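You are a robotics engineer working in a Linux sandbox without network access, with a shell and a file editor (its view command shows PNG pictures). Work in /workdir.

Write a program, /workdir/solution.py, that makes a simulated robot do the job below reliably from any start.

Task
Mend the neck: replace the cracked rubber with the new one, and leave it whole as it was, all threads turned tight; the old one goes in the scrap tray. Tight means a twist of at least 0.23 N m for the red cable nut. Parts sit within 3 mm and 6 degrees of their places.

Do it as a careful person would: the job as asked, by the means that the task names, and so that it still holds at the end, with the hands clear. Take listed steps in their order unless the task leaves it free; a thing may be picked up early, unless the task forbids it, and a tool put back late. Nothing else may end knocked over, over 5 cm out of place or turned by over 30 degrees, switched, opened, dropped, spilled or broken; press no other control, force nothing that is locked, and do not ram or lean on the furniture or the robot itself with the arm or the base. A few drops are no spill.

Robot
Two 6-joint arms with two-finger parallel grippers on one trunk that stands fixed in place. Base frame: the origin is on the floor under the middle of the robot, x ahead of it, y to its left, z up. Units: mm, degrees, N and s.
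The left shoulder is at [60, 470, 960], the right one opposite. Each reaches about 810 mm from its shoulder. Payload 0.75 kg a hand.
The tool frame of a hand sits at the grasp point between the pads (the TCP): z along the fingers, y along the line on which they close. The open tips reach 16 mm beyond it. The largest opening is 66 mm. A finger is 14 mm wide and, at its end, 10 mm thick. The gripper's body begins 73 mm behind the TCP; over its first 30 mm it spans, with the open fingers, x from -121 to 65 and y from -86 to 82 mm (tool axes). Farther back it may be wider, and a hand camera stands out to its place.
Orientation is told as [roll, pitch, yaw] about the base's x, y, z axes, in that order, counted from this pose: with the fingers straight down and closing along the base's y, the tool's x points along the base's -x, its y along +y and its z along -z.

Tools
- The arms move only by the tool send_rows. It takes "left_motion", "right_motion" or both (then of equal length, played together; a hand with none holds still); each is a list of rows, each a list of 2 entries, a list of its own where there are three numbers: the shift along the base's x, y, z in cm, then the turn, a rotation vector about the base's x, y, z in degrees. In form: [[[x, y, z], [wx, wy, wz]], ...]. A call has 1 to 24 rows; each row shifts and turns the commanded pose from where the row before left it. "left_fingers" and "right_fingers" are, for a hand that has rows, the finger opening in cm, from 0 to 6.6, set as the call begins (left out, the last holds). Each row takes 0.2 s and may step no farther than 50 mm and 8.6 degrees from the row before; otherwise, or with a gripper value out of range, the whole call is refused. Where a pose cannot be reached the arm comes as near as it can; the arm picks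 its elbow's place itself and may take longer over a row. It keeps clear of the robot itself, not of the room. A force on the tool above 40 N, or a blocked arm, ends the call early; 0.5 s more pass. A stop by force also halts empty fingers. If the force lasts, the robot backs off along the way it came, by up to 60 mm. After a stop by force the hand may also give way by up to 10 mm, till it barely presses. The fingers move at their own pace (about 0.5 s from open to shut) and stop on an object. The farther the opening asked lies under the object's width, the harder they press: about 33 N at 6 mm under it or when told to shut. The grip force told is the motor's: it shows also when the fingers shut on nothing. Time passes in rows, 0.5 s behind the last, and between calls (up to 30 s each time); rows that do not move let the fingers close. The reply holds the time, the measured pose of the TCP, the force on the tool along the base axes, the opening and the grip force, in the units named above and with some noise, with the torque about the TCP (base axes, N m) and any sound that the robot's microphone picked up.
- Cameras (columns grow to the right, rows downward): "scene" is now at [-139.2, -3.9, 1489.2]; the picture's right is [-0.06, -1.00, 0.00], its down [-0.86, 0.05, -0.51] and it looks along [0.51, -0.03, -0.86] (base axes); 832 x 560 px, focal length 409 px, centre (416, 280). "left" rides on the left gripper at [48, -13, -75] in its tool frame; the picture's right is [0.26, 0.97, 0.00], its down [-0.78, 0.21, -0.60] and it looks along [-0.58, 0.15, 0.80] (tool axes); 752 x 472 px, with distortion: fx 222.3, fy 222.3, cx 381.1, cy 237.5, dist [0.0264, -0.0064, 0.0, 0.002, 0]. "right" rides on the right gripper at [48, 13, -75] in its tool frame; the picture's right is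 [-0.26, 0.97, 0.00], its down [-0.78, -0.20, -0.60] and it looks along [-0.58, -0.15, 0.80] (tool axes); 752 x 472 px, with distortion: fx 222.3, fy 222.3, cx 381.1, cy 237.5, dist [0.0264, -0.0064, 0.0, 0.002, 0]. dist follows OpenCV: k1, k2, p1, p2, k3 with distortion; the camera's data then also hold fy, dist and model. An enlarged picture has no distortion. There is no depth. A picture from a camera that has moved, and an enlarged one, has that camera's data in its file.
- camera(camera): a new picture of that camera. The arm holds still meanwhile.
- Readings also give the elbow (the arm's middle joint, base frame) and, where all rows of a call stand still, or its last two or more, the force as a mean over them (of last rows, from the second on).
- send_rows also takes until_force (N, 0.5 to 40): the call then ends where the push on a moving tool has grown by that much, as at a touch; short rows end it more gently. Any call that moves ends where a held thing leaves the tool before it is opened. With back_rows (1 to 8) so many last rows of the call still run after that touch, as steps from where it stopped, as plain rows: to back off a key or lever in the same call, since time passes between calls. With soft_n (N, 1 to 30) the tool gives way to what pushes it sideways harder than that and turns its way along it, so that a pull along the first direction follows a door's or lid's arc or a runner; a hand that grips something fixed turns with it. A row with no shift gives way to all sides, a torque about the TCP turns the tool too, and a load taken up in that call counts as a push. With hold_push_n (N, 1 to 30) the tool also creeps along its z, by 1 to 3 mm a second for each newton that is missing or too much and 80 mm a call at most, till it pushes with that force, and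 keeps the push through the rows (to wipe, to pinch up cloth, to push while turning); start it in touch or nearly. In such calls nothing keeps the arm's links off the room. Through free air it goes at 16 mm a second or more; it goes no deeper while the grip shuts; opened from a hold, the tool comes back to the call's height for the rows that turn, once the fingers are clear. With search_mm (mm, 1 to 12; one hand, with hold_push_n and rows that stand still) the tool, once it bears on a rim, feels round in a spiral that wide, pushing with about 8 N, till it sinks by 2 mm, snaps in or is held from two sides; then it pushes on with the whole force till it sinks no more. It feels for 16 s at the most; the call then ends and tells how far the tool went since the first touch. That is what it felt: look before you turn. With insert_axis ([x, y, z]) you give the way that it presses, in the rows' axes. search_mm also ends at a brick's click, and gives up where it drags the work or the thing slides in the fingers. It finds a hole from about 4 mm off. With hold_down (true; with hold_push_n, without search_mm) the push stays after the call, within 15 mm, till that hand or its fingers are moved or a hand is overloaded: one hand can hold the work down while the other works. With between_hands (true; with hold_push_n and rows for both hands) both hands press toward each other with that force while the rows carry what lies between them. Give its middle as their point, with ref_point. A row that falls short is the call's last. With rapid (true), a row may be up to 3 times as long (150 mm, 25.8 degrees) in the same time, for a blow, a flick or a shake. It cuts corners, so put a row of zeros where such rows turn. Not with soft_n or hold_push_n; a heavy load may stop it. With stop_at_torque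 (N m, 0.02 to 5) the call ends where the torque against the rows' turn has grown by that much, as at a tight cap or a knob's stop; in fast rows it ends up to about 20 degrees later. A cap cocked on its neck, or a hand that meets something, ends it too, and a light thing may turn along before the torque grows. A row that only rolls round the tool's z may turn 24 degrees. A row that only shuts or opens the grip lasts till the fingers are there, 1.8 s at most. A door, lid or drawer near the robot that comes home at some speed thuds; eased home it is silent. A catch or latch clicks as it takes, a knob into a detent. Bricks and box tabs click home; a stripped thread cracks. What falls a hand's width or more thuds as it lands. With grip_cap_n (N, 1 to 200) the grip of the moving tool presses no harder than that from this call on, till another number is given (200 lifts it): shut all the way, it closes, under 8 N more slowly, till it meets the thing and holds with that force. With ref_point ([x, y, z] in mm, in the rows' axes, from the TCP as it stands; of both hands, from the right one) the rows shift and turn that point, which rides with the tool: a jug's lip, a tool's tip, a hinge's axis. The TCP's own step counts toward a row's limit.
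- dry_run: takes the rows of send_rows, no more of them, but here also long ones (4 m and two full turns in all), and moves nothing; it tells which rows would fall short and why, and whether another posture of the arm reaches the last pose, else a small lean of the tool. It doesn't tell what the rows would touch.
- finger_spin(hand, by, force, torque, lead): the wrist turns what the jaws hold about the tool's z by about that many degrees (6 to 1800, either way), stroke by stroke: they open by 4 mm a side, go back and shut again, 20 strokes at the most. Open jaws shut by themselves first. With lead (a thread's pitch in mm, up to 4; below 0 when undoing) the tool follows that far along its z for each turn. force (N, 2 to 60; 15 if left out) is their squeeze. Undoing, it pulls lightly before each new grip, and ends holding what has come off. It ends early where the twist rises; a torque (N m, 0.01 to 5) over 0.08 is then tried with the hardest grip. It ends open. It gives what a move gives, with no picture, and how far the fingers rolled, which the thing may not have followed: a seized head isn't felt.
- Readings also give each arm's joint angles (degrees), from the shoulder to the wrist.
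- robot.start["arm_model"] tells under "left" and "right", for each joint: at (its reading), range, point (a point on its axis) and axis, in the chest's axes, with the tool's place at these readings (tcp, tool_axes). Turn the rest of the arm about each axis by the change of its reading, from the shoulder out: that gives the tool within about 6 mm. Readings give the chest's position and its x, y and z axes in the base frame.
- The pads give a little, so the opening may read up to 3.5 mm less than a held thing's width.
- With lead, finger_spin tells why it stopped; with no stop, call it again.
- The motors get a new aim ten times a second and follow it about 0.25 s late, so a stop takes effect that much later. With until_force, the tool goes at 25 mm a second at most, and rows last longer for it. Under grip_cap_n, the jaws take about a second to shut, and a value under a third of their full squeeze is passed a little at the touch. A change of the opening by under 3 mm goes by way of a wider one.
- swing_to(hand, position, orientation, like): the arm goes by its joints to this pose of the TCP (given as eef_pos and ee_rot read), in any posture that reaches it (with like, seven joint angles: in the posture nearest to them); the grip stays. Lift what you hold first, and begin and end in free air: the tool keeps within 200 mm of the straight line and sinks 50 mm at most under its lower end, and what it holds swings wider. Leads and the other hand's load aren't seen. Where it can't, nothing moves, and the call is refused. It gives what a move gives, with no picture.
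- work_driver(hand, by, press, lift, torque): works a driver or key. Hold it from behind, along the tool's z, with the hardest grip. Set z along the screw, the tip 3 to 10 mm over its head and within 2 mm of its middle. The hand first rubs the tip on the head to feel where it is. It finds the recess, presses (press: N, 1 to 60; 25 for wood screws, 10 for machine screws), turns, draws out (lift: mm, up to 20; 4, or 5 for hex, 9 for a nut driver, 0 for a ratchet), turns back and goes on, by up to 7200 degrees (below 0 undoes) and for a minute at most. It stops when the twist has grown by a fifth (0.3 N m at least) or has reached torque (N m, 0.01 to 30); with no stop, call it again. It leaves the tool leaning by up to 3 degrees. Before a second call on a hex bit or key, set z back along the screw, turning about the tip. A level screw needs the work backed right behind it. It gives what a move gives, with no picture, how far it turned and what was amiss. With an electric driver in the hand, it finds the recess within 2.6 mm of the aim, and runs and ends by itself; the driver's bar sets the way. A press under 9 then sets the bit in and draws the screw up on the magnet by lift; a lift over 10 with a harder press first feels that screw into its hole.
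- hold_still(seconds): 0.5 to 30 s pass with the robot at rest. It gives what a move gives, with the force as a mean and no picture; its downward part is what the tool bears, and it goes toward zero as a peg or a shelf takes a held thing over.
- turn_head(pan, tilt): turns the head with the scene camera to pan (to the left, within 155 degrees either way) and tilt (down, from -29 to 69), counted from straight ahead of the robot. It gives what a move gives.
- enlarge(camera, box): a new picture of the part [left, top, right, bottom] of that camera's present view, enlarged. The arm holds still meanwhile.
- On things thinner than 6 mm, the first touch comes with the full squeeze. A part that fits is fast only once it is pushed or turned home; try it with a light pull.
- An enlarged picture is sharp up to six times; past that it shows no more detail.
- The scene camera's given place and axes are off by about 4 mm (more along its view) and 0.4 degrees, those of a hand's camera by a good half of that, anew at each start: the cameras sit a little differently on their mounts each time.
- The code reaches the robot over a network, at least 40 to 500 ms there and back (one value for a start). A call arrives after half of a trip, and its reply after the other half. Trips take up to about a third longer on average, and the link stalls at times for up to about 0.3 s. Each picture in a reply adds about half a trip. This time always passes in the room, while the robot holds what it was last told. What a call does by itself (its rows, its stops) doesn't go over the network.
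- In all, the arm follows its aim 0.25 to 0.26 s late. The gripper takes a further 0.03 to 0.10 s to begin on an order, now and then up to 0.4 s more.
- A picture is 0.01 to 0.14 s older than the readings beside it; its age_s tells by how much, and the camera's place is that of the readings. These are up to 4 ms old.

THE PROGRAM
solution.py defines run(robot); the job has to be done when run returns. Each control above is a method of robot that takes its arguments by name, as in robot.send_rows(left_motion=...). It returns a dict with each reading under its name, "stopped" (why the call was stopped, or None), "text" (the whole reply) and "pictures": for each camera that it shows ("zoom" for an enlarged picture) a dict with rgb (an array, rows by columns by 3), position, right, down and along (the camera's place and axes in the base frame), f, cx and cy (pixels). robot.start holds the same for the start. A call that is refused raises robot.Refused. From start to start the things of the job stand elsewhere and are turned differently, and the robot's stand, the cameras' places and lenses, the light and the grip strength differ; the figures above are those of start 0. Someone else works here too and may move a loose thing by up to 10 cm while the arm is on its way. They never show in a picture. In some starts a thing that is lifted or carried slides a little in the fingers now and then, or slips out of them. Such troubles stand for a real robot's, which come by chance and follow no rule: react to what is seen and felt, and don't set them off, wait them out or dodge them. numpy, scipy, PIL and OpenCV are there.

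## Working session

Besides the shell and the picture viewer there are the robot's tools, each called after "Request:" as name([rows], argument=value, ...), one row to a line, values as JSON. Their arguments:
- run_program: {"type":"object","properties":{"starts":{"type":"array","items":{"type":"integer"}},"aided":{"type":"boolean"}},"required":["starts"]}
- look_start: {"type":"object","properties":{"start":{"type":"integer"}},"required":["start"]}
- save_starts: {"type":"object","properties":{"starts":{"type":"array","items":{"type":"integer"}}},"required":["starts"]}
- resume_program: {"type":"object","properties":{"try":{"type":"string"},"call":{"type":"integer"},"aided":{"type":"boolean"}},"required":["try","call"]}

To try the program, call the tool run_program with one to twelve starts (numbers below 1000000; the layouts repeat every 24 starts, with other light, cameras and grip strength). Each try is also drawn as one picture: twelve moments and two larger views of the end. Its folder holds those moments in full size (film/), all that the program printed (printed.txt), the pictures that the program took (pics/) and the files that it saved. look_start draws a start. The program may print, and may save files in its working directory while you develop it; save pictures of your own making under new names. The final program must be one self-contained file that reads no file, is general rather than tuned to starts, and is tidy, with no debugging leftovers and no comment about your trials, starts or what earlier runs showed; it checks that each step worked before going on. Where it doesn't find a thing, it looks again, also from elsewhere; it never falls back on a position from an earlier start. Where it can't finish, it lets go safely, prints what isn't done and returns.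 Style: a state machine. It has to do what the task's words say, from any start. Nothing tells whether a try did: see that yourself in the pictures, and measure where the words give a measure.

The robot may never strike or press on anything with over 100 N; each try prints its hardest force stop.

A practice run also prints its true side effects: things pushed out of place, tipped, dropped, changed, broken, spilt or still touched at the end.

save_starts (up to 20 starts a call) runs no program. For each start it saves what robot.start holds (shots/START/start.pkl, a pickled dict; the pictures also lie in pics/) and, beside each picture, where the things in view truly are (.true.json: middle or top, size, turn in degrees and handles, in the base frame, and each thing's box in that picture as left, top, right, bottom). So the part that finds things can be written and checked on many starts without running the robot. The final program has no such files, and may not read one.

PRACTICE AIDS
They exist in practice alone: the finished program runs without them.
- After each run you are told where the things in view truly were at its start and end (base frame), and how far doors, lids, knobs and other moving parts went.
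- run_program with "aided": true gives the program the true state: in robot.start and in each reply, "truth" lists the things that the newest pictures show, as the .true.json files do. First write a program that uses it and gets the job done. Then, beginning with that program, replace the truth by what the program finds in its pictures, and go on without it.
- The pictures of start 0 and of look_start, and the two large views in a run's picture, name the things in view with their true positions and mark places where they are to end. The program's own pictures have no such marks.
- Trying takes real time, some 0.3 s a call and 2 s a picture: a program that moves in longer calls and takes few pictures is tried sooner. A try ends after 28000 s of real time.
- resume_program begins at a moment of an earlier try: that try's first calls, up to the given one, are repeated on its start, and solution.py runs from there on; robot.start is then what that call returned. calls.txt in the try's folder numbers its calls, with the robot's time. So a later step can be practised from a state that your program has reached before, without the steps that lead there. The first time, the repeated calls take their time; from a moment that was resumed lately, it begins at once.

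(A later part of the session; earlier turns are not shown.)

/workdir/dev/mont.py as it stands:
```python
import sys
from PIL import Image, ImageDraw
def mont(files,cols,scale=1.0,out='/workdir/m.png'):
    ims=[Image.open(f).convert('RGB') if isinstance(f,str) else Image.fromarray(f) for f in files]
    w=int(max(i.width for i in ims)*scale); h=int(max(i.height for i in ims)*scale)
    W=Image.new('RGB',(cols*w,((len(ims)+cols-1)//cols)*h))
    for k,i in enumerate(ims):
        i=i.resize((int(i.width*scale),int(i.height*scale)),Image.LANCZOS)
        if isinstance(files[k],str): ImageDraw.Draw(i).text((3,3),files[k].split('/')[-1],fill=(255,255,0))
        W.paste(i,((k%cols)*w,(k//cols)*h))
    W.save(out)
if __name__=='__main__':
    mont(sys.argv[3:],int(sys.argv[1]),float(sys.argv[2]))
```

```bash
cd /workdir && cat src/p4.py
```

```text
# ---------------------------------------------------------------- the job

TRAVEL = 945.0
PARK = np.array([250.0, 400.0, 1080.0])
STAND_FRONT, STAND_TOP = 200.0, 840.0
LEANS = (12, 17, 22, 28, 34, 40, 46)
WIDE = (40, 0, 720, 427)
NUT_TRAVEL = 7.0
STROKE = 180.0
TWISTS = (0.33, 0.30, 0.27)
MOST_SETBACKS, MOST_IN_A_ROW = 30, 6

Grip = namedtuple('Grip', 'arm lean yaw')


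def box_points(x, y, heights):
    return np.array([[a, b, c] for a in np.linspace(*x, 6) for b in np.linspace(*y, 6) for c in heights])


HAND = np.vstack([box_points((0, 8), (-36, 36), [TIP]), box_points((-10, 20), (-60, 60), [-40]),
                  box_points((-40, 40), (-86, 86), [-73, -110]), box_points((-121, 65), (-35, 35), [-73, -135]),
                  box_points((-45, 45), (-45, 45), [-160, -200, -240])])


def flat_distance(a, b):
    return np.linalg.norm((a - b)[..., :2], axis=-1)


def box_distance(points, middle, axes, half):
    outside = np.abs((points - middle) @ axes)[..., :2] - half
    return np.linalg.norm(np.maximum(outside, 0), axis=-1) + np.minimum(outside.max(-1), 0)


def at_height(pose, height):
    return Pose(np.r_[pose.point[:2], height], pose.axes)


def raised(pose, by):
    return Pose(pose.point + by * UP, pose.axes)


def grip_pose(grip, part, base):
    """The hand's pose that has the part in the middle of the pads, the tips just above its underside."""
    lean = np.radians(grip.lean)
    tips = (1.5 if part is DISC else 2.5) + 5 * np.sin(lean)
    level = (tips + part.height + (NUT_COLLAR if part is NUT else 0)) / 2
    on_pad = np.array([0.0 if part is NUT else 3.6, 0, TIP - (level - tips) / np.cos(lean)])
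    axes = grip.arm.facing(base, grip.lean, grip.yaw)
    return Pose(base + level * UP - axes @ on_pad, axes)


def opening_for(part):
    return min(2 * part.radius + 14, FULL_OPENING)


class Item:
    """One single part: where it belongs, and where it was last seen if it is off the rod."""

    def __init__(self, part, level):
        self.part, self.level, self.base = part, level, None


class Job:
    def __init__(self, robot):
        self.robot = robot
        self.arms = [Arm(robot, 'left'), Arm(robot, 'right')]
        self.arm = self.main = self.fixture = self.tray = self.overview = self.scene_box = None
        self.calibrated, self.items, self.spoiled, self.lookalikes = [], [], [], []
        self.scrap = self.new = self.item = self.grip = self.hold = None
        self.back_wall = self.nut_lean = None
        self.nut_height = seat(9)
        self.threaded, self.tight, self.scrapped, self.tray_in_sight = True, False, False, False
        self.setbacks = Counter()

    # ------------------------------------------------------------ where the hand can go

    def clearance(self, pose):
        """How far the hand stays from the neck, the robot's stand and what stands behind the mat."""
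        points = pose.point + HAND @ pose.axes.T
        x, y, z = points.T
        neck = np.maximum(flat_distance(points, self.fixture.origin) - 30, z - ROD_TIP - 10)
        stand = np.maximum(x - STAND_FRONT, z - STAND_TOP)
        wall = np.interp(y, *self.back_wall) + 0.4 * (z - TABLE) - x
        return min(neck.min(), stand.min(), wall.min())

    def room(self, points, but=None):
        """How far points on the table are from the things that are known to lie there."""
        room = [box_distance(points, self.fixture.origin, self.fixture.axes, 60)]
        if self.tray:
            room.append(box_distance(points, *self.tray, TRAY_HALF))
        room += [flat_distance(points, item.base) - item.part.radius
                 for item in self.items + [self.scrap] if item.base is not None and item is not but]
        return np.min(room, 0)

    def workable(self, grip, part, base):
        pose = grip_pose(grip, part, base)
        return grip.arm.reaches(pose) and self.clearance(pose) > 12

    def reaches_rod(self, grip, part):
        return grip.arm.reaches(grip_pose(grip._replace(yaw=0), part, self.fixture.at(ROD_TIP - 15)))

    def least_nut_lean(self):
        top = self.fixture.at(seat(9) + NUT_TRAVEL + 5)
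        return next((lean for lean in range(LEANS[0])
                     if self.main.spare_reach(grip_pose(Grip(self.main, lean, 0), NUT, top)) > SPARE_REACH), LEANS[0])

    def scrap_grip(self, arm):
        """The most upright way in which that arm reaches into the tray, if any."""
        for lean in LEANS[:5]:
            for yaw in (0, -20, 20, -40, 40):
                if self.workable(Grip(arm, lean, yaw), CRACKED, self.tray[0] + TRAY_FLOOR * UP):
                    return Grip(arm, lean, yaw)
        return None

    def delivers(self, grip, item):
        """Whether an item that is held in that way can go straight to where it belongs."""
        if item is self.scrap:
            way = self.scrap_grip(grip.arm)
            return way is not None and way.lean - grip.lean < 25
        if item.part is NUT:
            return grip.arm is self.main and grip.lean == self.nut_lean
        return grip.lean <= LEANS[2] and self.reaches_rod(grip, item.part)

    def grips_at(self, item, base, yaws):
        """All ways to pick an item up there, the best first, each with whether it delivers."""
        ways = []
        for arm in self.arms:
            for lean in sorted({*LEANS, self.nut_lean} if item.part is NUT else LEANS):
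                straight = self.delivers(Grip(arm, lean, 0), item)
                for yaw in yaws:
                    grip = Grip(arm, lean, yaw)
                    if self.workable(grip, item.part, base):
                        across = grip_pose(grip, item.part, base).axes[:, 1]
                        fingers = base + np.outer([-1, 1], across) * (opening_for(item.part) / 2 + 5)
                        cramped = max(14 - self.room(fingers, item).min(), 0)
                        cost = lean + 0.12 * abs(yaw) + 6 * cramped + 30 * (not straight) + 4 * (arm is not self.arm)
                        ways.append((cost, grip, straight))
        return [way[1:] for way in sorted(ways, key=lambda way: way[0])]

    def free_spot(self, item, grip):
        """A clear place on the mat that this grip reaches, and from which the item can be delivered."""
        part = item.part
        places = grid(self.fixture.origin, 300, 10) + TABLE * UP
        need = part.radius + 22
        clear = self.overview.share(places + ring(np.linspace(8, need - 8, 4), 0, 16), 'mat') > 0.97
        places = places[clear & (self.overview.in_sight(places + ring([need], 0)) == 1), 0]
        for spoiled in self.spoiled:
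            places = places[flat_distance(places, spoiled) > 50]
        room = self.room(places, item)
        places, room = places[room > need], room[room > need]
        reach = flat_distance(places, grip.arm.chain.shoulder)
        cost = np.abs(flat_distance(places, self.fixture.origin) - 150) + 0.3 * np.maximum(reach - 520, 0) + 0.3 * room
        ways = [(price + 0.5 * abs(yaw), k, yaw) for k, price in enumerate(cost) for yaw in (0, -30, 30, -55, 55)]
        for _, k, yaw in sorted(ways):
            if self.workable(grip._replace(yaw=yaw), part, places[k]):
                if any(straight for _, straight in self.grips_at(item, places[k], [0, yaw])):
                    return places[k], grip._replace(yaw=yaw)
        return None

    def grip_on_rod(self, item):
        """A grip that takes the item off the rod and on to the tray or to a free place."""
        grips = [Grip(arm, lean, 0) for lean in LEANS[:3] for arm in self.arms]
        grips = [grip for grip in grips if self.reaches_rod(grip, item.part)]
        grips.sort(key=lambda grip: grip.lean + 8 * (grip.arm is not self.arm))
        for grip in grips:
            if item is self.scrap and self.delivers(grip, item):
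                return grip
        for grip in grips:
            if self.free_spot(item, grip):
                return grip
        raise Setback(f'there is no free place for the {item.part.name}')

    # ------------------------------------------------------------ moving about

    def rise(self, arm):
        if arm.pose.point[2] < TRAVEL - 10:
            arm.move(at_height(arm.pose, TRAVEL), 90, free=False)

    def park(self, arm):
        point = PARK * [1, np.sign(arm.chain.shoulder[1]), 1]
        if np.linalg.norm(arm.pose.point - point) > 30:
            self.rise(arm)
            arm.move(Pose(point, arm.facing(point, 0)), 200)

    def travel(self, arm, pose):
        """Bring that arm's hand above a pose, over the top of the neck, with the other arm parked."""
        if self.arm not in (None, arm):
            self.park(self.arm)
        self.arm = arm
        self.rise(arm)
        arm.anchor()
        arm.move(at_height(pose, max(pose.point[2], TRAVEL)), 160)

    def holding(self):
        return self.hold is not None and abs(self.arm.opening - (2 * self.item.part.radius - 1.5)) < 4.5

    def held_pose(self):
        """The held part's base and frame: z along its axis, y along the fingers' closing."""
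        pose = self.arm.pose
        axis = pose.axes @ self.hold.axes
        forward = unit(np.cross(pose.axes[:, 1], axis))
        return Pose(pose.point + pose.axes @ self.hold.point, np.c_[forward, np.cross(axis, forward), axis])

    def held_solids(self):
        held = self.held_pose()
        return solids_of(self.item.part, held.point, held.axes[:, 2])

    def note_hold(self, base, axis=UP):
        pose = self.arm.pose
        self.hold = Pose((base - pose.point) @ pose.axes, axis @ pose.axes)

    def carrying_to(self, base, axes):
        """The hand's pose, near to axes, in which the held part stands upright at base."""
        axes = turn(np.cross(axes @ self.hold.axes, UP)) @ axes
        axes = self.arm.eased(Pose(base - axes @ self.hold.point, axes)).axes
        return Pose(base - axes @ self.hold.point, axes)

    def resting_at(self, place, axes):
        """The hand's pose in which the held part is over place, and it or a fingertip just reaches down to it."""
        part, axis = self.item.part, axes @ self.hold.axes
        middle = axes @ self.hold.point + part.height / 2 * axis
        rim = middle[2] - part.radius * np.linalg.norm(axis[:2]) - part.height / 2 * abs(axis[2])
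        tips = (finger_corners(self.arm.opening, 1, TIP) @ axes[2]).min()
        return Pose(place - np.r_[middle[:2], min(rim, tips - 0.5)], axes)

    def pick(self, base):
        """Come down round the item from just above it, and grip it."""
        arm, part = self.arm, self.item.part
        pose = grip_pose(self.grip, part, base)
        arm.settle(raised(pose, part.height + 3), 1.8, 90)
        arm.move(pose, 40)
        miss = gap(arm.pose, pose)[0]
        if miss[2] < -6:
            raise Setback(f'the fingers met something beside the {part.name}')
        if np.linalg.norm(miss) > 2:
            arm.move(pose, 40)
        arm.fingers(0)
        self.note_hold(base)
        self.hold.point[1] = 0
        if not self.holding():
            raise Setback(f'the fingers did not get the {part.name}')

    def lift(self):
        self.arm.move(at_height(self.arm.pose, TRAVEL), 70, free=False)
        if not self.holding():
            raise Setback(f'the {self.item.part.name} slipped out')

    def lower(self, pose, speed=40):
        """Set the held part down with a light push; tells how far short it came."""
        self.arm.move(raised(pose, -2.0), speed, free=False)
        return self.arm.pose.point[2] - pose.point[2]

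    def release(self, spare=14):
        self.arm.fingers(min(2 * self.item.part.radius + spare, FULL_OPENING))
        self.hold = None

    # ------------------------------------------------------------ looking

    def scene_picture(self):
        return View(self.robot.enlarge(camera='scene', box=self.scene_box)['pictures']['zoom'])

    def new_overview(self):
        for arm in self.arms:
            self.park(arm)
        self.overview = self.scene_picture().placed(self.overview.eye, self.overview.axes)
        self.look_for_tray(self.overview, self.fixture.origin, 400)
        return self.overview

    def views_all_round(self):
        """Views of the mat: from the head, then from the hands on all sides of the neck."""
        yield self.new_overview()
        origin = self.fixture.origin
        for arm in sorted(self.arms, key=lambda arm: arm is not self.main):
            away = unit((origin - arm.chain.shoulder) * [1, 1, 0])
            for side in (0, 130, -130):
                point = origin + side * np.cross(UP, away) + 1000 * UP
                point -= away * max(flat_distance(point, arm.chain.shoulder) - 560, 0)
                self.travel(arm, Pose(point, arm.facing(point, 12)))
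                yield arm.look(WIDE)

    def look_for_tray(self, view, centre, half):
        middle, yaw, score = spot_tray(view, centre, half)
        note('tray', middle, yaw, score)
        self.tray_in_sight = score > 0.6
        if self.tray_in_sight:
            self.tray = Pose(middle, about_z(yaw))
        return self.tray_in_sight

    def look_for(self, view, item, centre, half):
        """Seek a loose item round a place, leaving out what is known to be something else."""
        part = item.part
        view = view.without_solids(self.fixture.solids())
        places = grid(centre, half, 3)
        for other in self.items:
            if other is not item and other.base is not None and other.part is part:
                places = places[flat_distance(places[:, 0], other.base) > 30]
        for lookalike in self.lookalikes if part.colour in ('metal', 'white') else ():
            places = places[flat_distance(places[:, 0], lookalike) > 40]
        if not len(places):
            return False
        place, score = best_place(spot_part(view, part, places), places)
        note('spot', part.name, place, score)
        if score > 0.65:
            item.base = place + TABLE * UP
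        return score > 0.65

    def sight_neck(self, arm, first=False):
        """Find the hand's true pose from a picture of the fixture."""
        view, pivot = arm.look(), arm.pose.point
        spread, reaches = [3, 3, 3, 1, 1, 1], (12, 8, 5, 3, 2)
        if first:
            place, score = spot_neck(view, self.fixture.origin, 50)
            if score > 0.5:
                view = view.placed(view.eye + self.fixture.origin - place, view.axes)
            pivot, spread, reaches = self.fixture.at(seat(9)), [6, 6, 8, 3, 3, 3], (30, 24, 18, 12, 8, 5, 3, 2)
        masked = view.without_solids(self.held_solids(), 14) if self.hold else view
        moved, share = register(masked, fixture_outline(self.fixture), pivot, np.eye(3), spread, reaches)
        if share < 0.55:
            raise Setback('the neck does not look as it should')
        old = arm.shift
        arm.adopt(moved)
        note('neck', share, 'shift', arm.shift, 'change', arm.shift - old, 'swing', np.degrees(turn_vector(arm.swing)), 'lead', np.degrees(arm.lead).round(2).tolist())
        return view.placed(moved.eye, moved.axes)
< truncated lines 325-430 >
...lace) * [1, 1, 0])
        wall = np.array([RUBBER.radius * about_z(a) @ toward + z * UP for z in (2, 4, 6) for a in range(-50, 51, 10)])
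        brown = {level: moved.share(fixture.at(seat(level)) + wall, 'brown')
                 for level, part in enumerate(WHOLE_NECK) if part is RUBBER}
        level = max(brown, key=brown.get)
        note('survey', place, yaw, share, brown)
        if share < 0.5 or brown[level] < 0.3:
            raise Setback('the cracked rubber cannot be made out')
        fixture.parts[level] = CRACKED
        self.fixture, self.overview = fixture, moved
        self.items = [Item(part, k) for k, part in enumerate(WHOLE_NECK)]
        self.scrap, self.new = Item(CRACKED, level), self.items[level]
        self.main = min(self.arms, key=lambda arm: flat_distance(arm.chain.shoulder, place))
        self.map_table()
        return self.calibrate

    def map_table(self):
        """Note the tray, the new rubber, the far edge of the mat and what could pass for a metal part."""
        view, origin = self.overview, self.fixture.origin
        self.lookalikes = []
        self.look_for_tray(view, origin, 400)
        self.look_for(view, self.new, origin, 300)
        places = grid(origin, 400, 10)
        self.lookalikes = places[spot_part(view.without_solids(self.fixture.solids()), DISC, places) > 0.4, 0]
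        ys, xs = origin[1] + np.arange(-300, 301, 20), origin[0] + np.arange(60, 400, 4)
        cells = np.stack(np.broadcast_arrays(xs, ys[:, None], TABLE), -1)
        mat = view.share(cells[:, :, None], 'mat') > 0
        ends = np.where(mat, xs, 0).max(1)
        ends = np.array([ends[max(k - 2, 0):k + 3].max() for k in range(len(ends))])
        self.back_wall = ys, np.where(ends > 0, ends, xs[-1])
        note('wall', self.back_wall[1] - int(origin[0]), len(self.lookalikes))

    def calibrate(self):
        """Let each hand find its camera's mounting and its true pose, the main arm last."""
        for arm in sorted(self.arms, key=lambda arm: arm is self.main):
            if arm in self.calibrated:
                continue
            away = (self.fixture.origin - arm.chain.shoulder) * [1, 1, 0]
            back = max(np.linalg.norm(away) - 580, 0) + 15 * (self.setbacks.total() % 3)
            point = self.fixture.at(980) - back * unit(away)
            arm.fingers(FULL_OPENING)
            self.travel(arm, Pose(point, arm.facing(point, 12)))
            if not arm.calibrate():
                raise Setback('the fingers cannot be made out')
            view = self.sight_neck(arm, first=True)
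            if self.new.base is None:
                self.look_for(view, self.new, self.fixture.origin, 250)
            self.calibrated.append(arm)
        self.nut_lean = self.least_nut_lean()
        note('nut style', self.nut_lean)
        self.item = self.new
        return self.plan if self.new.base is not None else self.search

    def plan(self):
        on_rod = self.fixture.parts
        if not self.tray_in_sight and not self.scrapped:
            return self.search_tray
        if CRACKED in on_rod:
            self.item = self.scrap if on_rod[-1] is CRACKED else self.items[len(on_rod) - 1]
            return self.undo_nut if on_rod[-1] is NUT else self.take_off
        if not self.scrapped:
            self.item = self.scrap
            return self.fetch
        if len(on_rod) < len(WHOLE_NECK):
            self.item = self.items[len(on_rod)]
            return self.fetch
        return self.check if self.tight else self.tighten

    def undo_nut(self):
        self.reach_for_nut()
        for _ in range(20):
            self.regrip_nut(-STROKE / 2)
            self.turn_nut(STROKE)
            if self.nut_height > seat(9) + NUT_TRAVEL - 0.3 and self.nut_comes_off():
                return self.carry
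        raise Setback('the nut does not come off')

    def take_off(self):
        part, base = self.item.part, self.fixture.at(seat(self.item.level))
        self.grip = self.grip_on_rod(self.item)
        offset = self.top_part_offset(self.hover(self.grip.arm, opening_for(part), self.grip.lean))
        if offset is None:
            raise Setback(f'the {part.name} is not on top of the neck')
        self.pick(base + offset * [1, 1, 0])
        self.fixture.parts.pop()
        self.lift()
        return self.carry

    def carry(self):
        """Choose where the held item goes next."""
        item = self.item
        due = item is self.scrap or (self.scrapped and item.level == len(self.fixture.parts))
        if not due or not self.delivers(self.grip, item):
            return self.lay_down
        return self.drop_in_tray if item is self.scrap else self.put_on

    def lay_down(self):
        arm, part, way = self.arm, self.item.part, self.free_spot(self.item, self.grip)
        if way is None:
            raise Setback('there is no free place on the mat')
        spot, grip = way
        self.travel(arm, grip_pose(grip, part, spot))
        view = arm.look()
        self.sight_held(view)
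        floor = spot + ring(np.linspace(8, part.radius + 8, 3), 0, 16)
        view = view.without_solids(self.held_solids(), 8)
        note('lay', part.name, spot, arm.side, grip[1:], view.share(floor, 'mat'), view.in_sight(floor))
        if view.share(floor, 'mat') < 0.9 and view.in_sight(floor) > 0.5:
            self.spoiled.append(spot)
            raise Setback('something lies in that place')
        pose = self.resting_at(spot, grip_pose(grip, part, spot).axes)
        arm.move(raised(pose, 12), 110)
        if self.lower(pose) > 7:
            self.spoiled.append(spot)
            raise Setback(f'the {part.name} met something')
        self.item.base = np.r_[self.held_pose().point[:2], TABLE]
        self.release()
        self.rise(arm)
        return self.plan

    def drop_in_tray(self):
        arm = self.arm
        for _ in range(3):
            grip, was = self.scrap_grip(arm), self.tray[0]
            if grip is None:
                return self.lay_down
            self.travel(arm, grip_pose(grip, CRACKED, was))
            view = arm.look(WIDE).without_solids(self.held_solids() + self.fixture.solids(), 8)
            if not self.look_for_tray(view, was, 200):
                return self.lay_down
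            if flat_distance(self.tray[0], was) < 15:
                break
        pose = self.resting_at(self.tray[0] + TRAY_FLOOR * UP, grip_pose(grip, CRACKED, self.tray[0]).axes)
        arm.settle(raised(pose, 32), 3, 110)
        if self.lower(raised(pose, 2)) > 9:
            raise Setback('the cracked rubber met the rim of the tray')
        self.release(8)
        self.scrap.base, self.scrapped = None, True
        self.rise(arm)
        return self.plan

    def fetch(self):
        item, part = self.item, self.item.part
        if item.base is None:
            return self.search
        ways = self.grips_at(item, item.base, range(-75, 76, 15))
        if not ways:
            raise Setback(f'the {part.name} is out of reach')
        self.grip = ways[0][0]
        pose, was = grip_pose(self.grip, part, item.base), item.base
        note('fetch', part.name, item.base, self.grip.arm.side, self.grip[1:])
        self.travel(self.grip.arm, pose)
        self.arm.fingers(opening_for(part))
        self.arm.move(raised(pose, 50), 130)
        view = self.arm.look()
        if not self.look_for(view, item, was, 120):
            return self.search
        if flat_distance(item.base, was) > 20:
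            return self.fetch
        base, _, share = fit_part(view, part, item.base, np.eye(3), [5, 5, 2, 1, 1, 0.1], (14, 9, 5, 3, 2), self.fixture)
        note('fit', base, share)
        if share < 0.5:
            raise Setback(f'the {part.name} does not lie as it should')
        self.pick(base)
        self.lift()
        item.base = None
        return self.carry

    def search(self):
        item = self.item
        item.base = None
        if not any(self.look_for(view, item, self.fixture.origin, 330) for view in self.views_all_round()):
            raise Setback(f'the {item.part.name} is nowhere to be seen')
        if item is self.scrap and self.tray and box_distance(item.base, *self.tray, TRAY_HALF) < -15:
            item.base, self.scrapped = None, True
        return self.plan

    def search_tray(self):
        if not any(self.look_for_tray(view, self.fixture.origin, 400) for view in self.views_all_round()):
            raise Setback('the scrap tray is nowhere to be seen')
        return self.plan

    def put_on(self):
        arm, part, rod = self.arm, self.item.part, self.fixture
        place = seat(self.item.level) + (NUT_TRAVEL if part is NUT else 0)
        axes = arm.facing(rod.origin, self.grip.lean)
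        self.travel(arm, Pose(rod.origin, arm.facing(rod.origin, max(self.grip.lean, LEANS[0]))))
        seen = self.sight_held(self.sight_neck(arm))
        above = self.carrying_to(rod.at(ROD_TIP + 3), axes)
        slid = np.linalg.norm(above.point - grip_pose(self.grip._replace(yaw=0), part, rod.at(ROD_TIP + 3)).point)
        tipped, leaning = (np.degrees(np.arccos(min((a @ self.hold.axes)[2], 1))) for a in (axes, above.axes))
        if not seen or slid > 7 or tipped > 12 or leaning > 3:
            note('bad hold', seen, slid, tipped, leaning)
            return self.lay_down
        arm.settle(above, 1.5, 60)
        entered = self.carrying_to(rod.at(max(ROD_TIP - 13, place - 4)), axes)
        arm.wriggle(entered, 2.2)
        depth = ROD_TIP - self.held_pose().point[2]
        note('wriggle', part.name, depth, arm.pose.point - entered.point)
        if depth < (3.5 if part is NUT else 6):
            raise Setback(f'the {part.name} missed the rod')
        if part is NUT:
            self.nut_height = place
        elif self.lower(self.carrying_to(rod.at(place), axes), 50) > 6:
            raise Setback(f'the {part.name} stuck on the rod')
        self.release()
        rod.parts.append(part)
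        offset = self.top_part_offset(self.hover(arm, opening_for(part), max(self.grip.lean, LEANS[0])))
        if offset is None or abs(offset[2]) > 3:
            raise Setback(f'the {part.name} does not sit in its place')
        return self.plan

    def tighten(self):
        """Turn the nut down till a quick stroke and then a slow one are both stopped by the twist."""
        self.reach_for_nut()
        twist = TWISTS[min(self.setbacks['tighten', self.item], len(TWISTS) - 1)]
        stalled = False
        for stroke in range(int((self.nut_height - seat(9)) / PITCH * 360 / STROKE) + 8):
            self.regrip_nut(STROKE / 2)
            if stalled and self.turn_nut(-60, 3, twist):
                self.tight = True
                self.release()
                self.rise(self.arm)
                return self.plan
            if not self.threaded:
                self.arm.move(raised(self.arm.pose, -3), 30, free=False)
            stalled = self.turn_nut(-STROKE / 2 - self.nut_roll(), twist=twist)
            if not self.threaded and stroke == 2:
                if self.nut_comes_off():
                    raise Setback('the thread has not taken')
                self.threaded = True
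        raise Setback('the nut does not get tight')

    def check(self):
        self.nut_height = seat(9)
        offset = self.top_part_offset(self.hover(self.main, opening_for(NUT)))
        if offset is None or abs(offset[2]) > 2.5:
            self.tight = False
            raise Setback('the nut does not sit in its place')
        view = self.new_overview()
        places = grid(self.tray[0], 35, 3)
        score = view.share(places + ring((10, 15, 20), TRAY_FLOOR + CRACKED.height), 'brown').max()
        note('scrap', score)
        if score < 0.5:
            self.scrapped = False
            raise Setback('the cracked rubber is not in the tray')
        print('The neck is mended and the cracked rubber lies in the scrap tray.')
        return None

    def recover(self):
        """Get the hand clear after a setback."""
        if self.fixture is None:
            return self.survey
        if len(self.calibrated) < len(self.arms):
            return self.calibrate
        if self.holding():
            self.lift()
            return self.carry
        if self.hold:
            self.item.base = None
        self.release()
        self.rise(self.arm)
        return self.take_stock

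    def take_stock(self):
        """Find out whether the item at hand is on the rod: a part that was lost may have fallen onto it."""
        item, fixture = self.item, self.fixture
        if item.base is not None or len(fixture.parts) - item.level not in (0, 1):
            return self.plan
        yaw = (0, 25, -25)[self.setbacks.total() % 3]
        below = fixture.parts[:item.level]
        for parts in (below + [item.part], below):
            fixture.parts = parts
            try:
                offset = self.top_part_offset(self.hover(self.main, FULL_OPENING, yaw=yaw))
            except Setback:
                continue
            if offset is not None:
                return self.search if parts is below else self.plan
        raise Setback(f'it cannot be made out whether the {item.part.name} is on the rod')

    def give_up(self):
        """Let go safely and tell what is not done."""
        with contextlib.suppress(Setback, self.robot.Refused):
            if self.holding():
                self.lay_down()
        with contextlib.suppress(Setback, self.robot.Refused):
            if self.holding():
                self.arm.move(at_height(self.arm.pose, TABLE + TIP), 25, free=False, until_force=12)
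        for arm in sorted(self.arms, key=lambda arm: arm is not self.arm):
            with contextlib.suppress(Setback, self.robot.Refused):
                arm.fingers(FULL_OPENING)
                self.park(arm)
        parts = self.fixture.parts if self.fixture else [CRACKED]
        undone = [text for text, done in (('the cracked rubber is not in the scrap tray', self.scrapped),
                                          ('the neck is not whole with the new rubber', parts == WHOLE_NECK),
                                          ('the nut is not tight', self.tight)) if not done]
        print('Not done:', '; '.join(undone) or 'the result could not be checked')
        return None

    def after_setback(self, state, trouble):
        print(f'Setback in {state.__name__}: {trouble}')
        step = state.__name__, self.item
        self.setbacks[step] += 1
        hopeless = self.setbacks[step] >= MOST_IN_A_ROW or self.setbacks.total() >= MOST_SETBACKS
        return self.give_up if hopeless else self.recover


def note(*words):
    print(*[round(float(w), 2) if isinstance(w, float) else w for w in words])


def run(robot):
    job = Job(robot)
    state = job.survey
    while state:
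        note('==', state.__name__)
        try:
            state = state()
        except (Setback, robot.Refused) as trouble:
            state = job.after_setback(state, trouble)
```

```bash
cd /workdir && sed -n 322,435p src/p4.py
```

```text
        arm.adopt(moved)
        note('neck', share, 'shift', arm.shift, 'change', arm.shift - old, 'swing', np.degrees(turn_vector(arm.swing)), 'lead', np.degrees(arm.lead).round(2).tolist())
        return view.placed(moved.eye, moved.axes)

    def hover(self, arm, opening, lean=LEANS[0], yaw=0):
        """Bring the empty hand above the neck; gives its view from there."""
        self.travel(arm, Pose(self.fixture.origin, arm.facing(self.fixture.origin, lean, yaw)))
        arm.fingers(opening)
        return self.sight_neck(arm)

    def top_part_offset(self, view):
        """How far the uppermost part on the rod is from its place, or None if it is not seen there."""
        level = len(self.fixture.parts) - 1
        part, below = self.fixture.parts[level], copy.copy(self.fixture)
        below.parts = self.fixture.parts[:level]
        place = self.fixture.at(self.nut_height if part is NUT else seat(level))
        base, axis, share = fit_part(view, part, place, np.eye(3), [1, 1, 5, 2, 2, 0.1], (12, 8, 5, 3, 2), below)
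        top = place + ring(np.linspace(7.5, part.radius - 2.5, 3), part.height + base[2] - place[2])
        note('top', part.name, base - place, axis * 57, share, view.share(top, part.colour))
        return base - place if share > 0.5 and view.share(top, part.colour) > 0.6 else None

    def sight_held(self, view):
        """Measure how the part lies in the fingers."""
        held = self.held_pose()
        base, axis, strength = fit_held(view, self.item.part, *held)
        note('held', self.item.part.name, (base - held.point) @ held.axes, axis @ held.axes * 57, strength)
        if strength > 1.5:
            self.note_hold(base, axis)
        return strength > 1.5

    # ------------------------------------------------------------ the nut

    def nut_pose(self, roll=0.0):
        pose = grip_pose(Grip(self.main, self.nut_lean, 0), NUT, self.fixture.at(self.nut_height))
        return Pose(pose.point, pose.axes @ about_z(-roll))

    def nut_roll(self):
        x = self.nut_pose().axes.T @ self.arm.pose.axes[:, 0]
        return np.degrees(np.arctan2(-x[1], x[0]))

    def reach_for_nut(self):
        """Bring the open fingers round the nut on the rod."""
        self.item, self.grip, self.hold = self.items[-1], Grip(self.main, self.nut_lean, 0), None
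        offset = self.top_part_offset(self.hover(self.main, opening_for(NUT)))
        if offset is None:
            raise Setback('the nut is not on the rod')
        self.nut_height += offset[2]
        self.arm.settle(raised(self.nut_pose(), NUT.height + 3), 2, 60)
        self.arm.settle(self.nut_pose(), 1.5, 40)

    def regrip_nut(self, roll):
        arm, start = self.arm, self.nut_roll()
        arm.fingers(opening_for(NUT))
        arm.follow([self.nut_pose(angle) for angle in np.linspace(start, roll, int(abs(roll - start) / 23) + 2)[1:]],
                   rapid=True)
        if np.linalg.norm(self.nut_pose().point - arm.pose.point) > 3:
            arm.settle(self.nut_pose(roll), 1.5, 40)
        arm.fingers(0)
        if abs(arm.opening - 2 * NUT.radius + 1.5) > 4:
            raise Setback('the fingers did not get the nut')

    def turn_nut(self, degrees, pace=23, twist=0.4):
        """Turn the gripped nut, and reckon how far it has gone on its thread. Tells whether it holds that twist."""
        start = self.nut_roll()
        stalled = self.arm.roll(degrees, pace, twist)
        height = self.nut_height + PITCH * (self.nut_roll() - start) / 360
        self.nut_height = float(np.clip(height, seat(9) - 0.5, seat(9) + NUT_TRAVEL))
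        note('turn', self.nut_roll() - start, self.nut_height, self.arm.pose.point - self.nut_pose().point, self.arm.torque[2])
        return stalled

    def nut_comes_off(self):
        """Pull lightly: a loose nut is taken along, else the hand comes back."""
        start = self.arm.pose
        for height in (11, 24):
            self.arm.move(raised(start, height), 40, free=False)
            note('pull', self.arm.pose.point - start.point)
            if self.arm.pose.point[2] < start.point[2] + height - 6:
                self.arm.move(start, 40, free=False)
                return False
        self.nut_height, self.threaded = seat(9) + NUT_TRAVEL, False
        self.hold = Pose((self.fixture.at(self.nut_height) - start.point) @ start.axes, UP @ start.axes)
        self.fixture.parts.pop()
        return True

    # ------------------------------------------------------------ the states

    def survey(self):
        for arm in self.arms:
            self.park(arm)
        for pan, tilt in ((0, 50), (25, 50), (-25, 50), (0, 35)):
            self.robot.turn_head(pan=pan, tilt=tilt)
            whole = View(self.robot.camera(camera='scene')['pictures']['scene'])
            place, score = spot_neck(whole, [480, 0], 400)
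            if score > 0.6:
                break
        else:
            raise Setback('the neck is not in sight')
        corners = whole.pixel(place + box_points((-230, 280), (-330, 330), [TABLE]))
        size = whole.labels.shape[::-1]
        self.scene_box = np.r_[np.clip(corners.min(0), 0, size), np.clip(corners.max(0), 0, size)].astype(int).tolist()
        view = self.scene_picture()
        place = spot_neck(view, place, 30)[0]
        yaw = plate_yaw(view, place)
        for freedom in (3, 0.3):
            fixture = Fixture(place, yaw, WHOLE_NECK)
            moved, share = register(view, fixture_outline(fixture), fixture.at(830), np.eye(3),
                                    [8, 8, 8, 0.3, 0.3, freedom], (10, 6, 3, 2))
            yaw -= np.degrees(turn_vector(moved.axes.T @ view.axes)[2])
        toward = unit((moved.eye - place) * [1, 1, 0])
        wall = np.array([RUBBER.radius * about_z(a) @ toward + z * UP for z in (2, 4, 6) for a in range(-50, 51, 10)])
        brown = {level: moved.share(fixture.at(seat(level)) + wall, 'brown')
                 for level, part in enumerate(WHOLE_NECK) if part is RUBBER}
        level = max(brown, key=brown.get)
        note('survey', place, yaw, share, brown)
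```

```bash
cd /workdir && cat dev/hook.py && ls dev dev/src_014 && ls | head -50
```

```text
# ---- dev hook
import sys, pickle, time, traceback
LIMIT = 1500
class _Spy:
    def __init__(s, robot):
        s._r = robot; s.start = robot.start; s.Refused = robot.Refused; s.log = []; s.last = dict(robot.start); s.npic = 0
        s.log.append(s._strip(robot.start, ('start', {})))
    def _strip(s, r, call):
        e = {k: v for k, v in r.items() if k != 'pictures'}
        e['pics'] = {c: {k: v for k, v in p.items() if k != 'rgb'} for c, p in r.get('pictures', {}).items()}
        e['call'] = call; return e
    def __getattr__(s, name):
        f = getattr(s._r, name)
        def call(**kw):
            if s.last['t'] > LIMIT: raise RuntimeError('time limit')
            r = f(**kw); s.last.update(r); s.log.append(s._strip(r, (name, kw))); return r
        return call
_run = run
SPY = None
class _Out:
    def __init__(s): s.f = open('log.txt', 'w'); s.nl = True
    def write(s, t):
        if s.nl and t.strip(): s.f.write('%d t%.0f ' % (len(SPY.log) - 1, SPY.last['t']))
        s.nl = t.endswith('\n'); s.f.write(t); s.f.flush()
    def flush(s): pass
_reg = register; _nreg = [0]
def register(view, outline, pivot, spread, reaches):
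    moved, share = _reg(view, outline, pivot, spread, reaches)
    im = np.clip(view.image, 0, 255).astype(np.uint8)[:, :, ::-1].copy()
    e = outline(moved)
    if len(e.points):
        f, m = find_edges(moved, e, 2)
        for p, q, w in zip(e.pixels, f, m):
            cv2.circle(im, (int(p[0] * 16), int(p[1] * 16)), 16, (0, 255, 0) if w > 0 and np.linalg.norm(p - q) < 1.2 else (255, 0, 255), -1, cv2.LINE_AA, 4)
    cv2.putText(im, '%.2f' % share, (5, 460), 0, 0.7, (0, 255, 255), 2)
    _nreg[0] += 1
    cv2.imwrite('fit_%04d_%03d.jpg' % (len(SPY.log) - 1, _nreg[0]), im)
    return moved, share
def run(robot):
    global SPY
    np.set_printoptions(precision=1, suppress=True, linewidth=220)
    SPY = _Spy(robot); out = sys.stdout; sys.stdout = _Out()
    try:
        _run(SPY)
    except Exception:
        traceback.print_exc(file=sys.stdout); print('CRASH', file=out)
    finally:
        sys.stdout = out; pickle.dump(SPY.log, open('log.pkl', 'wb'))
        print(''.join(open('log.txt').readlines()[-2:])[-300:])
dev:
a1.py
a2.py
a3.py
a4.py
a5.py
a6.py
a7.py
a8.py
acc.py
acc2.py
arm0.py
base.py
e1.py
e2.py
e3.py
e4.py
e5.py
e6.py
grab_fetch.py
grab_held.py
grab_moves.py
grab_neck.py
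held2.py
heldlib.py
hook.py
kin.py
lib.py
mont.py
necklib.py
plan_sim.py
replay.py
src_013
src_014
t_loose.py
tr.py
tumlib.py
v0.py
v1.py
v2.py
x1.py
x2.py
x_drop.py
xm.py

dev/src_014:
p1.py
p2.py
p3.py
p4.py
__pycache__
dev
flat
held
m.png
m2.png
m_scene.png
mk.sh
moves.pkl
neck
pics
runs
shots
solution.py
src
start0
tumble
```

View /workdir/start0/pics/000_scene.png

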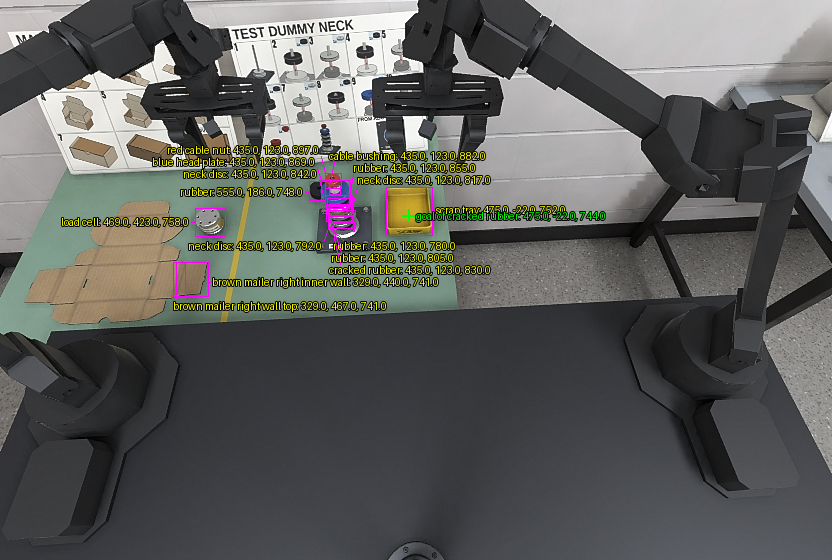

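```bash
cd /workdir && ls runs runs/014* | head -60; cat dev/x_drop.py; cat dev/plan_sim.py; cat dev/tr.py; cat dev/lib.py
```

```text
runs:
003_start0
004_start0
005_start0
006_start0
007_start13
007_start14
007_start2
007_start7
008_start0
008_start4
009_start0
010_start0
011_start0
012_start0
013_start13
013_start3
013_start4
013_start7
014_start13
014_start17
014_start7
015_start0
015_start14
015_start2
015_start20
015_start3
015_start9

runs/014_start13:
calls.txt
film
film.png
fit_0007_001.jpg
fit_0007_002.jpg
fit_0011_003.jpg
fit_0012_004.jpg
fit_0017_005.jpg
fit_0018_006.jpg
fit_0022_007.jpg
fit_0022_008.jpg
fit_0085_009.jpg
fit_0085_010.jpg
fit_0089_011.jpg
fit_0089_012.jpg
fit_0095_013.jpg
fit_0095_014.jpg
fit_0110_015.jpg
fit_0110_016.jpg
fit_0125_017.jpg
fit_0125_018.jpg
fit_0140_019.jpg
fit_0140_020.jpg
fit_0156_021.jpg
fit_0156_022.jpg
fit_0173_023.jpg
fit_0182_024.jpg
fit_0188_025.jpg
fit_0200_026.jpg
fit_0206_027.jpg

_note = note
NAMES = {'cable nut': 'red cable nut', 'bushing': 'cable bushing', 'head plate': 'blue head plate'}
def run(robot):
    import random
    global note
    rnd = random.Random(int(abs(robot.start['left_eef_pos'][0]) * 10))
    note = lambda *a: None
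    job = Job(robot); state = job.survey
    while state != job.undo_nut: state = state()
    job.undo_nut()
    def things():
        T = SPY.last.get('truth') or []
        return T['things'] if isinstance(T, dict) else T
    known = []
    def truth(item):
        name = NAMES.get(item.part.name, item.part.name); best = None
        for t in things():
            if t['name'] != name: continue
            c = np.array(t['centre'])
            on = flat_distance(c, job.fixture.origin) < 4
            if on and c[2] < seat(item.level): continue
            if not on and any(o is not item and o.part is item.part and o.base is not None and flat_distance(c, o.base) < 20 for o in job.items): continue
            best = t
        return best
    def drop(item, kind):
        arm = job.arm; p = arm.pose
        a = rnd.uniform(0, 2 * np.pi); way = np.array([np.cos(a), np.sin(a), 0])
        if kind == 'rod':
            job.rise(arm); p = arm.pose
            w = job.free_spot(item, job.grip); way = unit((w[0] - job.fixture.origin) * [1, 1, 0])
            d = rnd.choice([rnd.uniform(0, 10), rnd.uniform(10, 40), rnd.uniform(40, 90), rnd.uniform(90, 130)])
            arm.move(Pose(p.point + d * way, p.axes), 160); goal = Pose(arm.pose.point + 25 * way, p.axes)
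        else:
            d = rnd.uniform(60, 190); arm.move(at_height(p, TABLE + d), 70, free=False); goal = raised(arm.pose, 14)
        try:
            arm.follow([between(arm.pose, goal, s) for s in (0.5, 1)], free=False, **{arm.side + '_fingers': min(6.6, item.part.radius / 5 + 0.6)})
        except Setback as e: pass
        job.hold = None; robot.hold_still(seconds=2)
        job.new_overview(); t = truth(item)
        if t is None:
            for v in job.views_all_round():
                t = truth(item)
                if t: break
        print('DROP', item.part.name, kind, round(d), '->', t and ((np.array(t['centre']) - job.fixture.origin).round().tolist(), t['tilt']), 'from', (p.point + (kind == 'rod') * d * way - job.fixture.origin)[:2].round())
        return t
    for item in job.items[:4:-1] + [job.scrap]:
        job.item = item; kind = 'rod'; held = item.part is NUT
        for k in range(4):
            try:
                if kind == 'rod' and not held: job.take_off()
                held = False
                t = drop(item, kind)
                if t is None: break
                c = np.array(t['centre'])
                if flat_distance(c, job.fixture.origin) < 5:
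                    job.fixture.parts.append(item.part)
                    if item.part is NUT: job.undo_nut(); held = True
                    if k == 3:
                        if not held: job.take_off()
                        job.lay_down()
                    continue
                item.base = np.r_[c[:2], TABLE]; kind = 'table'
                lean = 12 if flat_distance(c, job.fixture.origin) > 100 else 30
                grip = Grip(min(job.arms, key=lambda a: flat_distance(a.chain.shoulder, c)), lean, 0)
                pose = grip_pose(grip, item.part, item.base)
                if t['tilt'] > 3 or c[2] > 752:
                    job.travel(grip.arm, pose); grip.arm.fingers(66)
                    if job.clearance(raised(pose, 60)) > 12: grip.arm.move(raised(pose, 60))
                    v = grip.arm.look(); pickle.dump((v.__dict__, t, job.fixture.origin, job.fixture.axes, len(job.fixture.parts)), open(f'tumble_{len(SPY.log)}.pkl', 'wb'))
                flat = (t['tilt'] < 3 or t['tilt'] > 177) and c[2] < 751
                ways = job.grips_at(item, item.base, range(-75, 76, 15))
                if not flat or k == 3 or not ways: break
                job.grip = ways[0][0]; pose = grip_pose(job.grip, item.part, item.base)
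                job.travel(job.grip.arm, pose); job.arm.fingers(opening_for(item.part)); job.pick(item.base)
            except (Setback, robot.Refused) as e:
                print('Setback', e); job.hold = None; job.arm.fingers(66); job.rise(job.arm); break
    print('done')
exec(open('/workdir/dev/lib.py').read())
note=lambda *a:None
class R:
    def __init__(s,st): s.start=st
for s in map(int,sys.argv[1:]):
    st=pickle.load(open(f'/workdir/shots/{s}/start.pkl','rb')); T=truths(s)
    j=Job(R(st)); t0=time.time()
    neck=T['red cable nut']*[1,1,0]
    j.fixture=Fixture(neck,0,WHOLE_NECK); j.fixture.parts[4]=CRACKED
    v=View(st['pictures']['scene'])
    # synthetic top view: real labels where known
    j.overview=v
    j.items=[Item(p,k) for k,p in enumerate(WHOLE_NECK)]; j.scrap,j.new=Item(CRACKED,4),j.items[4]
    j.main=min(j.arms,key=lambda a:flat_distance(a.chain.shoulder,neck))
    j.map_table()
    if 'rubber' in T: j.new.base=np.r_[T['rubber'][:2],TABLE]
    if 'neck scrap' in T: j.tray=Pose(T['neck scrap']*[1,1,0],about_z(90))
    j.arm=j.main; j.nut_lean=j.least_nut_lean()
    out=[f'{s} {neck[:2]} {j.main.side[0]} nut{j.nut_lean}']
    f=lambda g:f'{g.arm.side[0]}{g.lean}/{g.yaw}'
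    try:
        for item in j.items[:4:-1]:
            g=Grip(j.main,j.nut_lean,0) if item.part is NUT else j.grip_on_rod(item)
            j.arm=g.arm
            w=j.free_spot(item,g)
            if w is None: out.append('NOSPOT'); continue
            item.base=w[0]; out.append(f'{f(w[1])}{(w[0]-neck)[:2].astype(int).tolist()}'.replace(' ',''))
        g=j.grip_on_rod(j.scrap); out.append('| scrap '+f(g)+str(j.delivers(g,j.scrap))[0])
        if j.new.base is not None:
            ways=j.grips_at(j.new,j.new.base,range(-75,76,15))
            out.append('new '+(f(ways[0][0])+str(ways[0][1])[0] if ways else 'NONE'))
            if ways and not ways[0][1]: w=j.free_spot(j.new,ways[0][0]); out.append('relay '+str(w and f(w[1])))
        j.new.base=None
        for item in j.items[5:]:
            if item.base is None: continue
            ways=j.grips_at(item,item.base,range(-75,76,15)); j.arm=ways[0][0].arm
            out.append(f(ways[0][0])+str(ways[0][1])[0]); item.base=None
    except Setback as e: out.append(str(e))
    print(' '.join(out),'%.0fs'%(time.time()-t0))
import pickle,sys,numpy as np
L=pickle.load(open(sys.argv[1]+'/log.pkl','rb')); name=sys.argv[2]; a,b=map(int,sys.argv[3:5]); last=None
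for i,e in enumerate(L[a:b],a):
    T=e.get('truth') or []
    if isinstance(T,dict): T=T['things']
    for t in T:
        if name in t['name']:
            x=(t.get('centre'),t.get('yaw'),t.get('tilt'))
            if name!='rubber' and name!='disc':
                if x!=last: print(i,*x)
                last=x
            else: print(i,*x)
import json,glob,pickle,sys,time
sys.path.insert(0,'/workdir/dev')
from mont import mont
for _f in sorted(glob.glob('/workdir/src/p*.py')): exec(compile(open(_f).read(),_f,'exec'))
np.set_printoptions(precision=1,suppress=True,linewidth=200)
def load(f):
    j=json.load(open(f.replace('.png','.json'))); j['rgb']=cv2.imread(f)[:,:,::-1].copy(); return j
PAL=np.array([c[0] for c in COLOURS.values()]+[(255,0,255)],np.uint8)
def truths(s):
    T={}
    for f in glob.glob(f'/workdir/shots/{s%24}/pics/*.true.json'):
        for t in json.load(open(f))['things']:
            c=t.get('centre',t.get('top'))
            if t['name']=='rubber' and c[2]>760: continue
            T[t['name']]=np.array(c)
    return T
```

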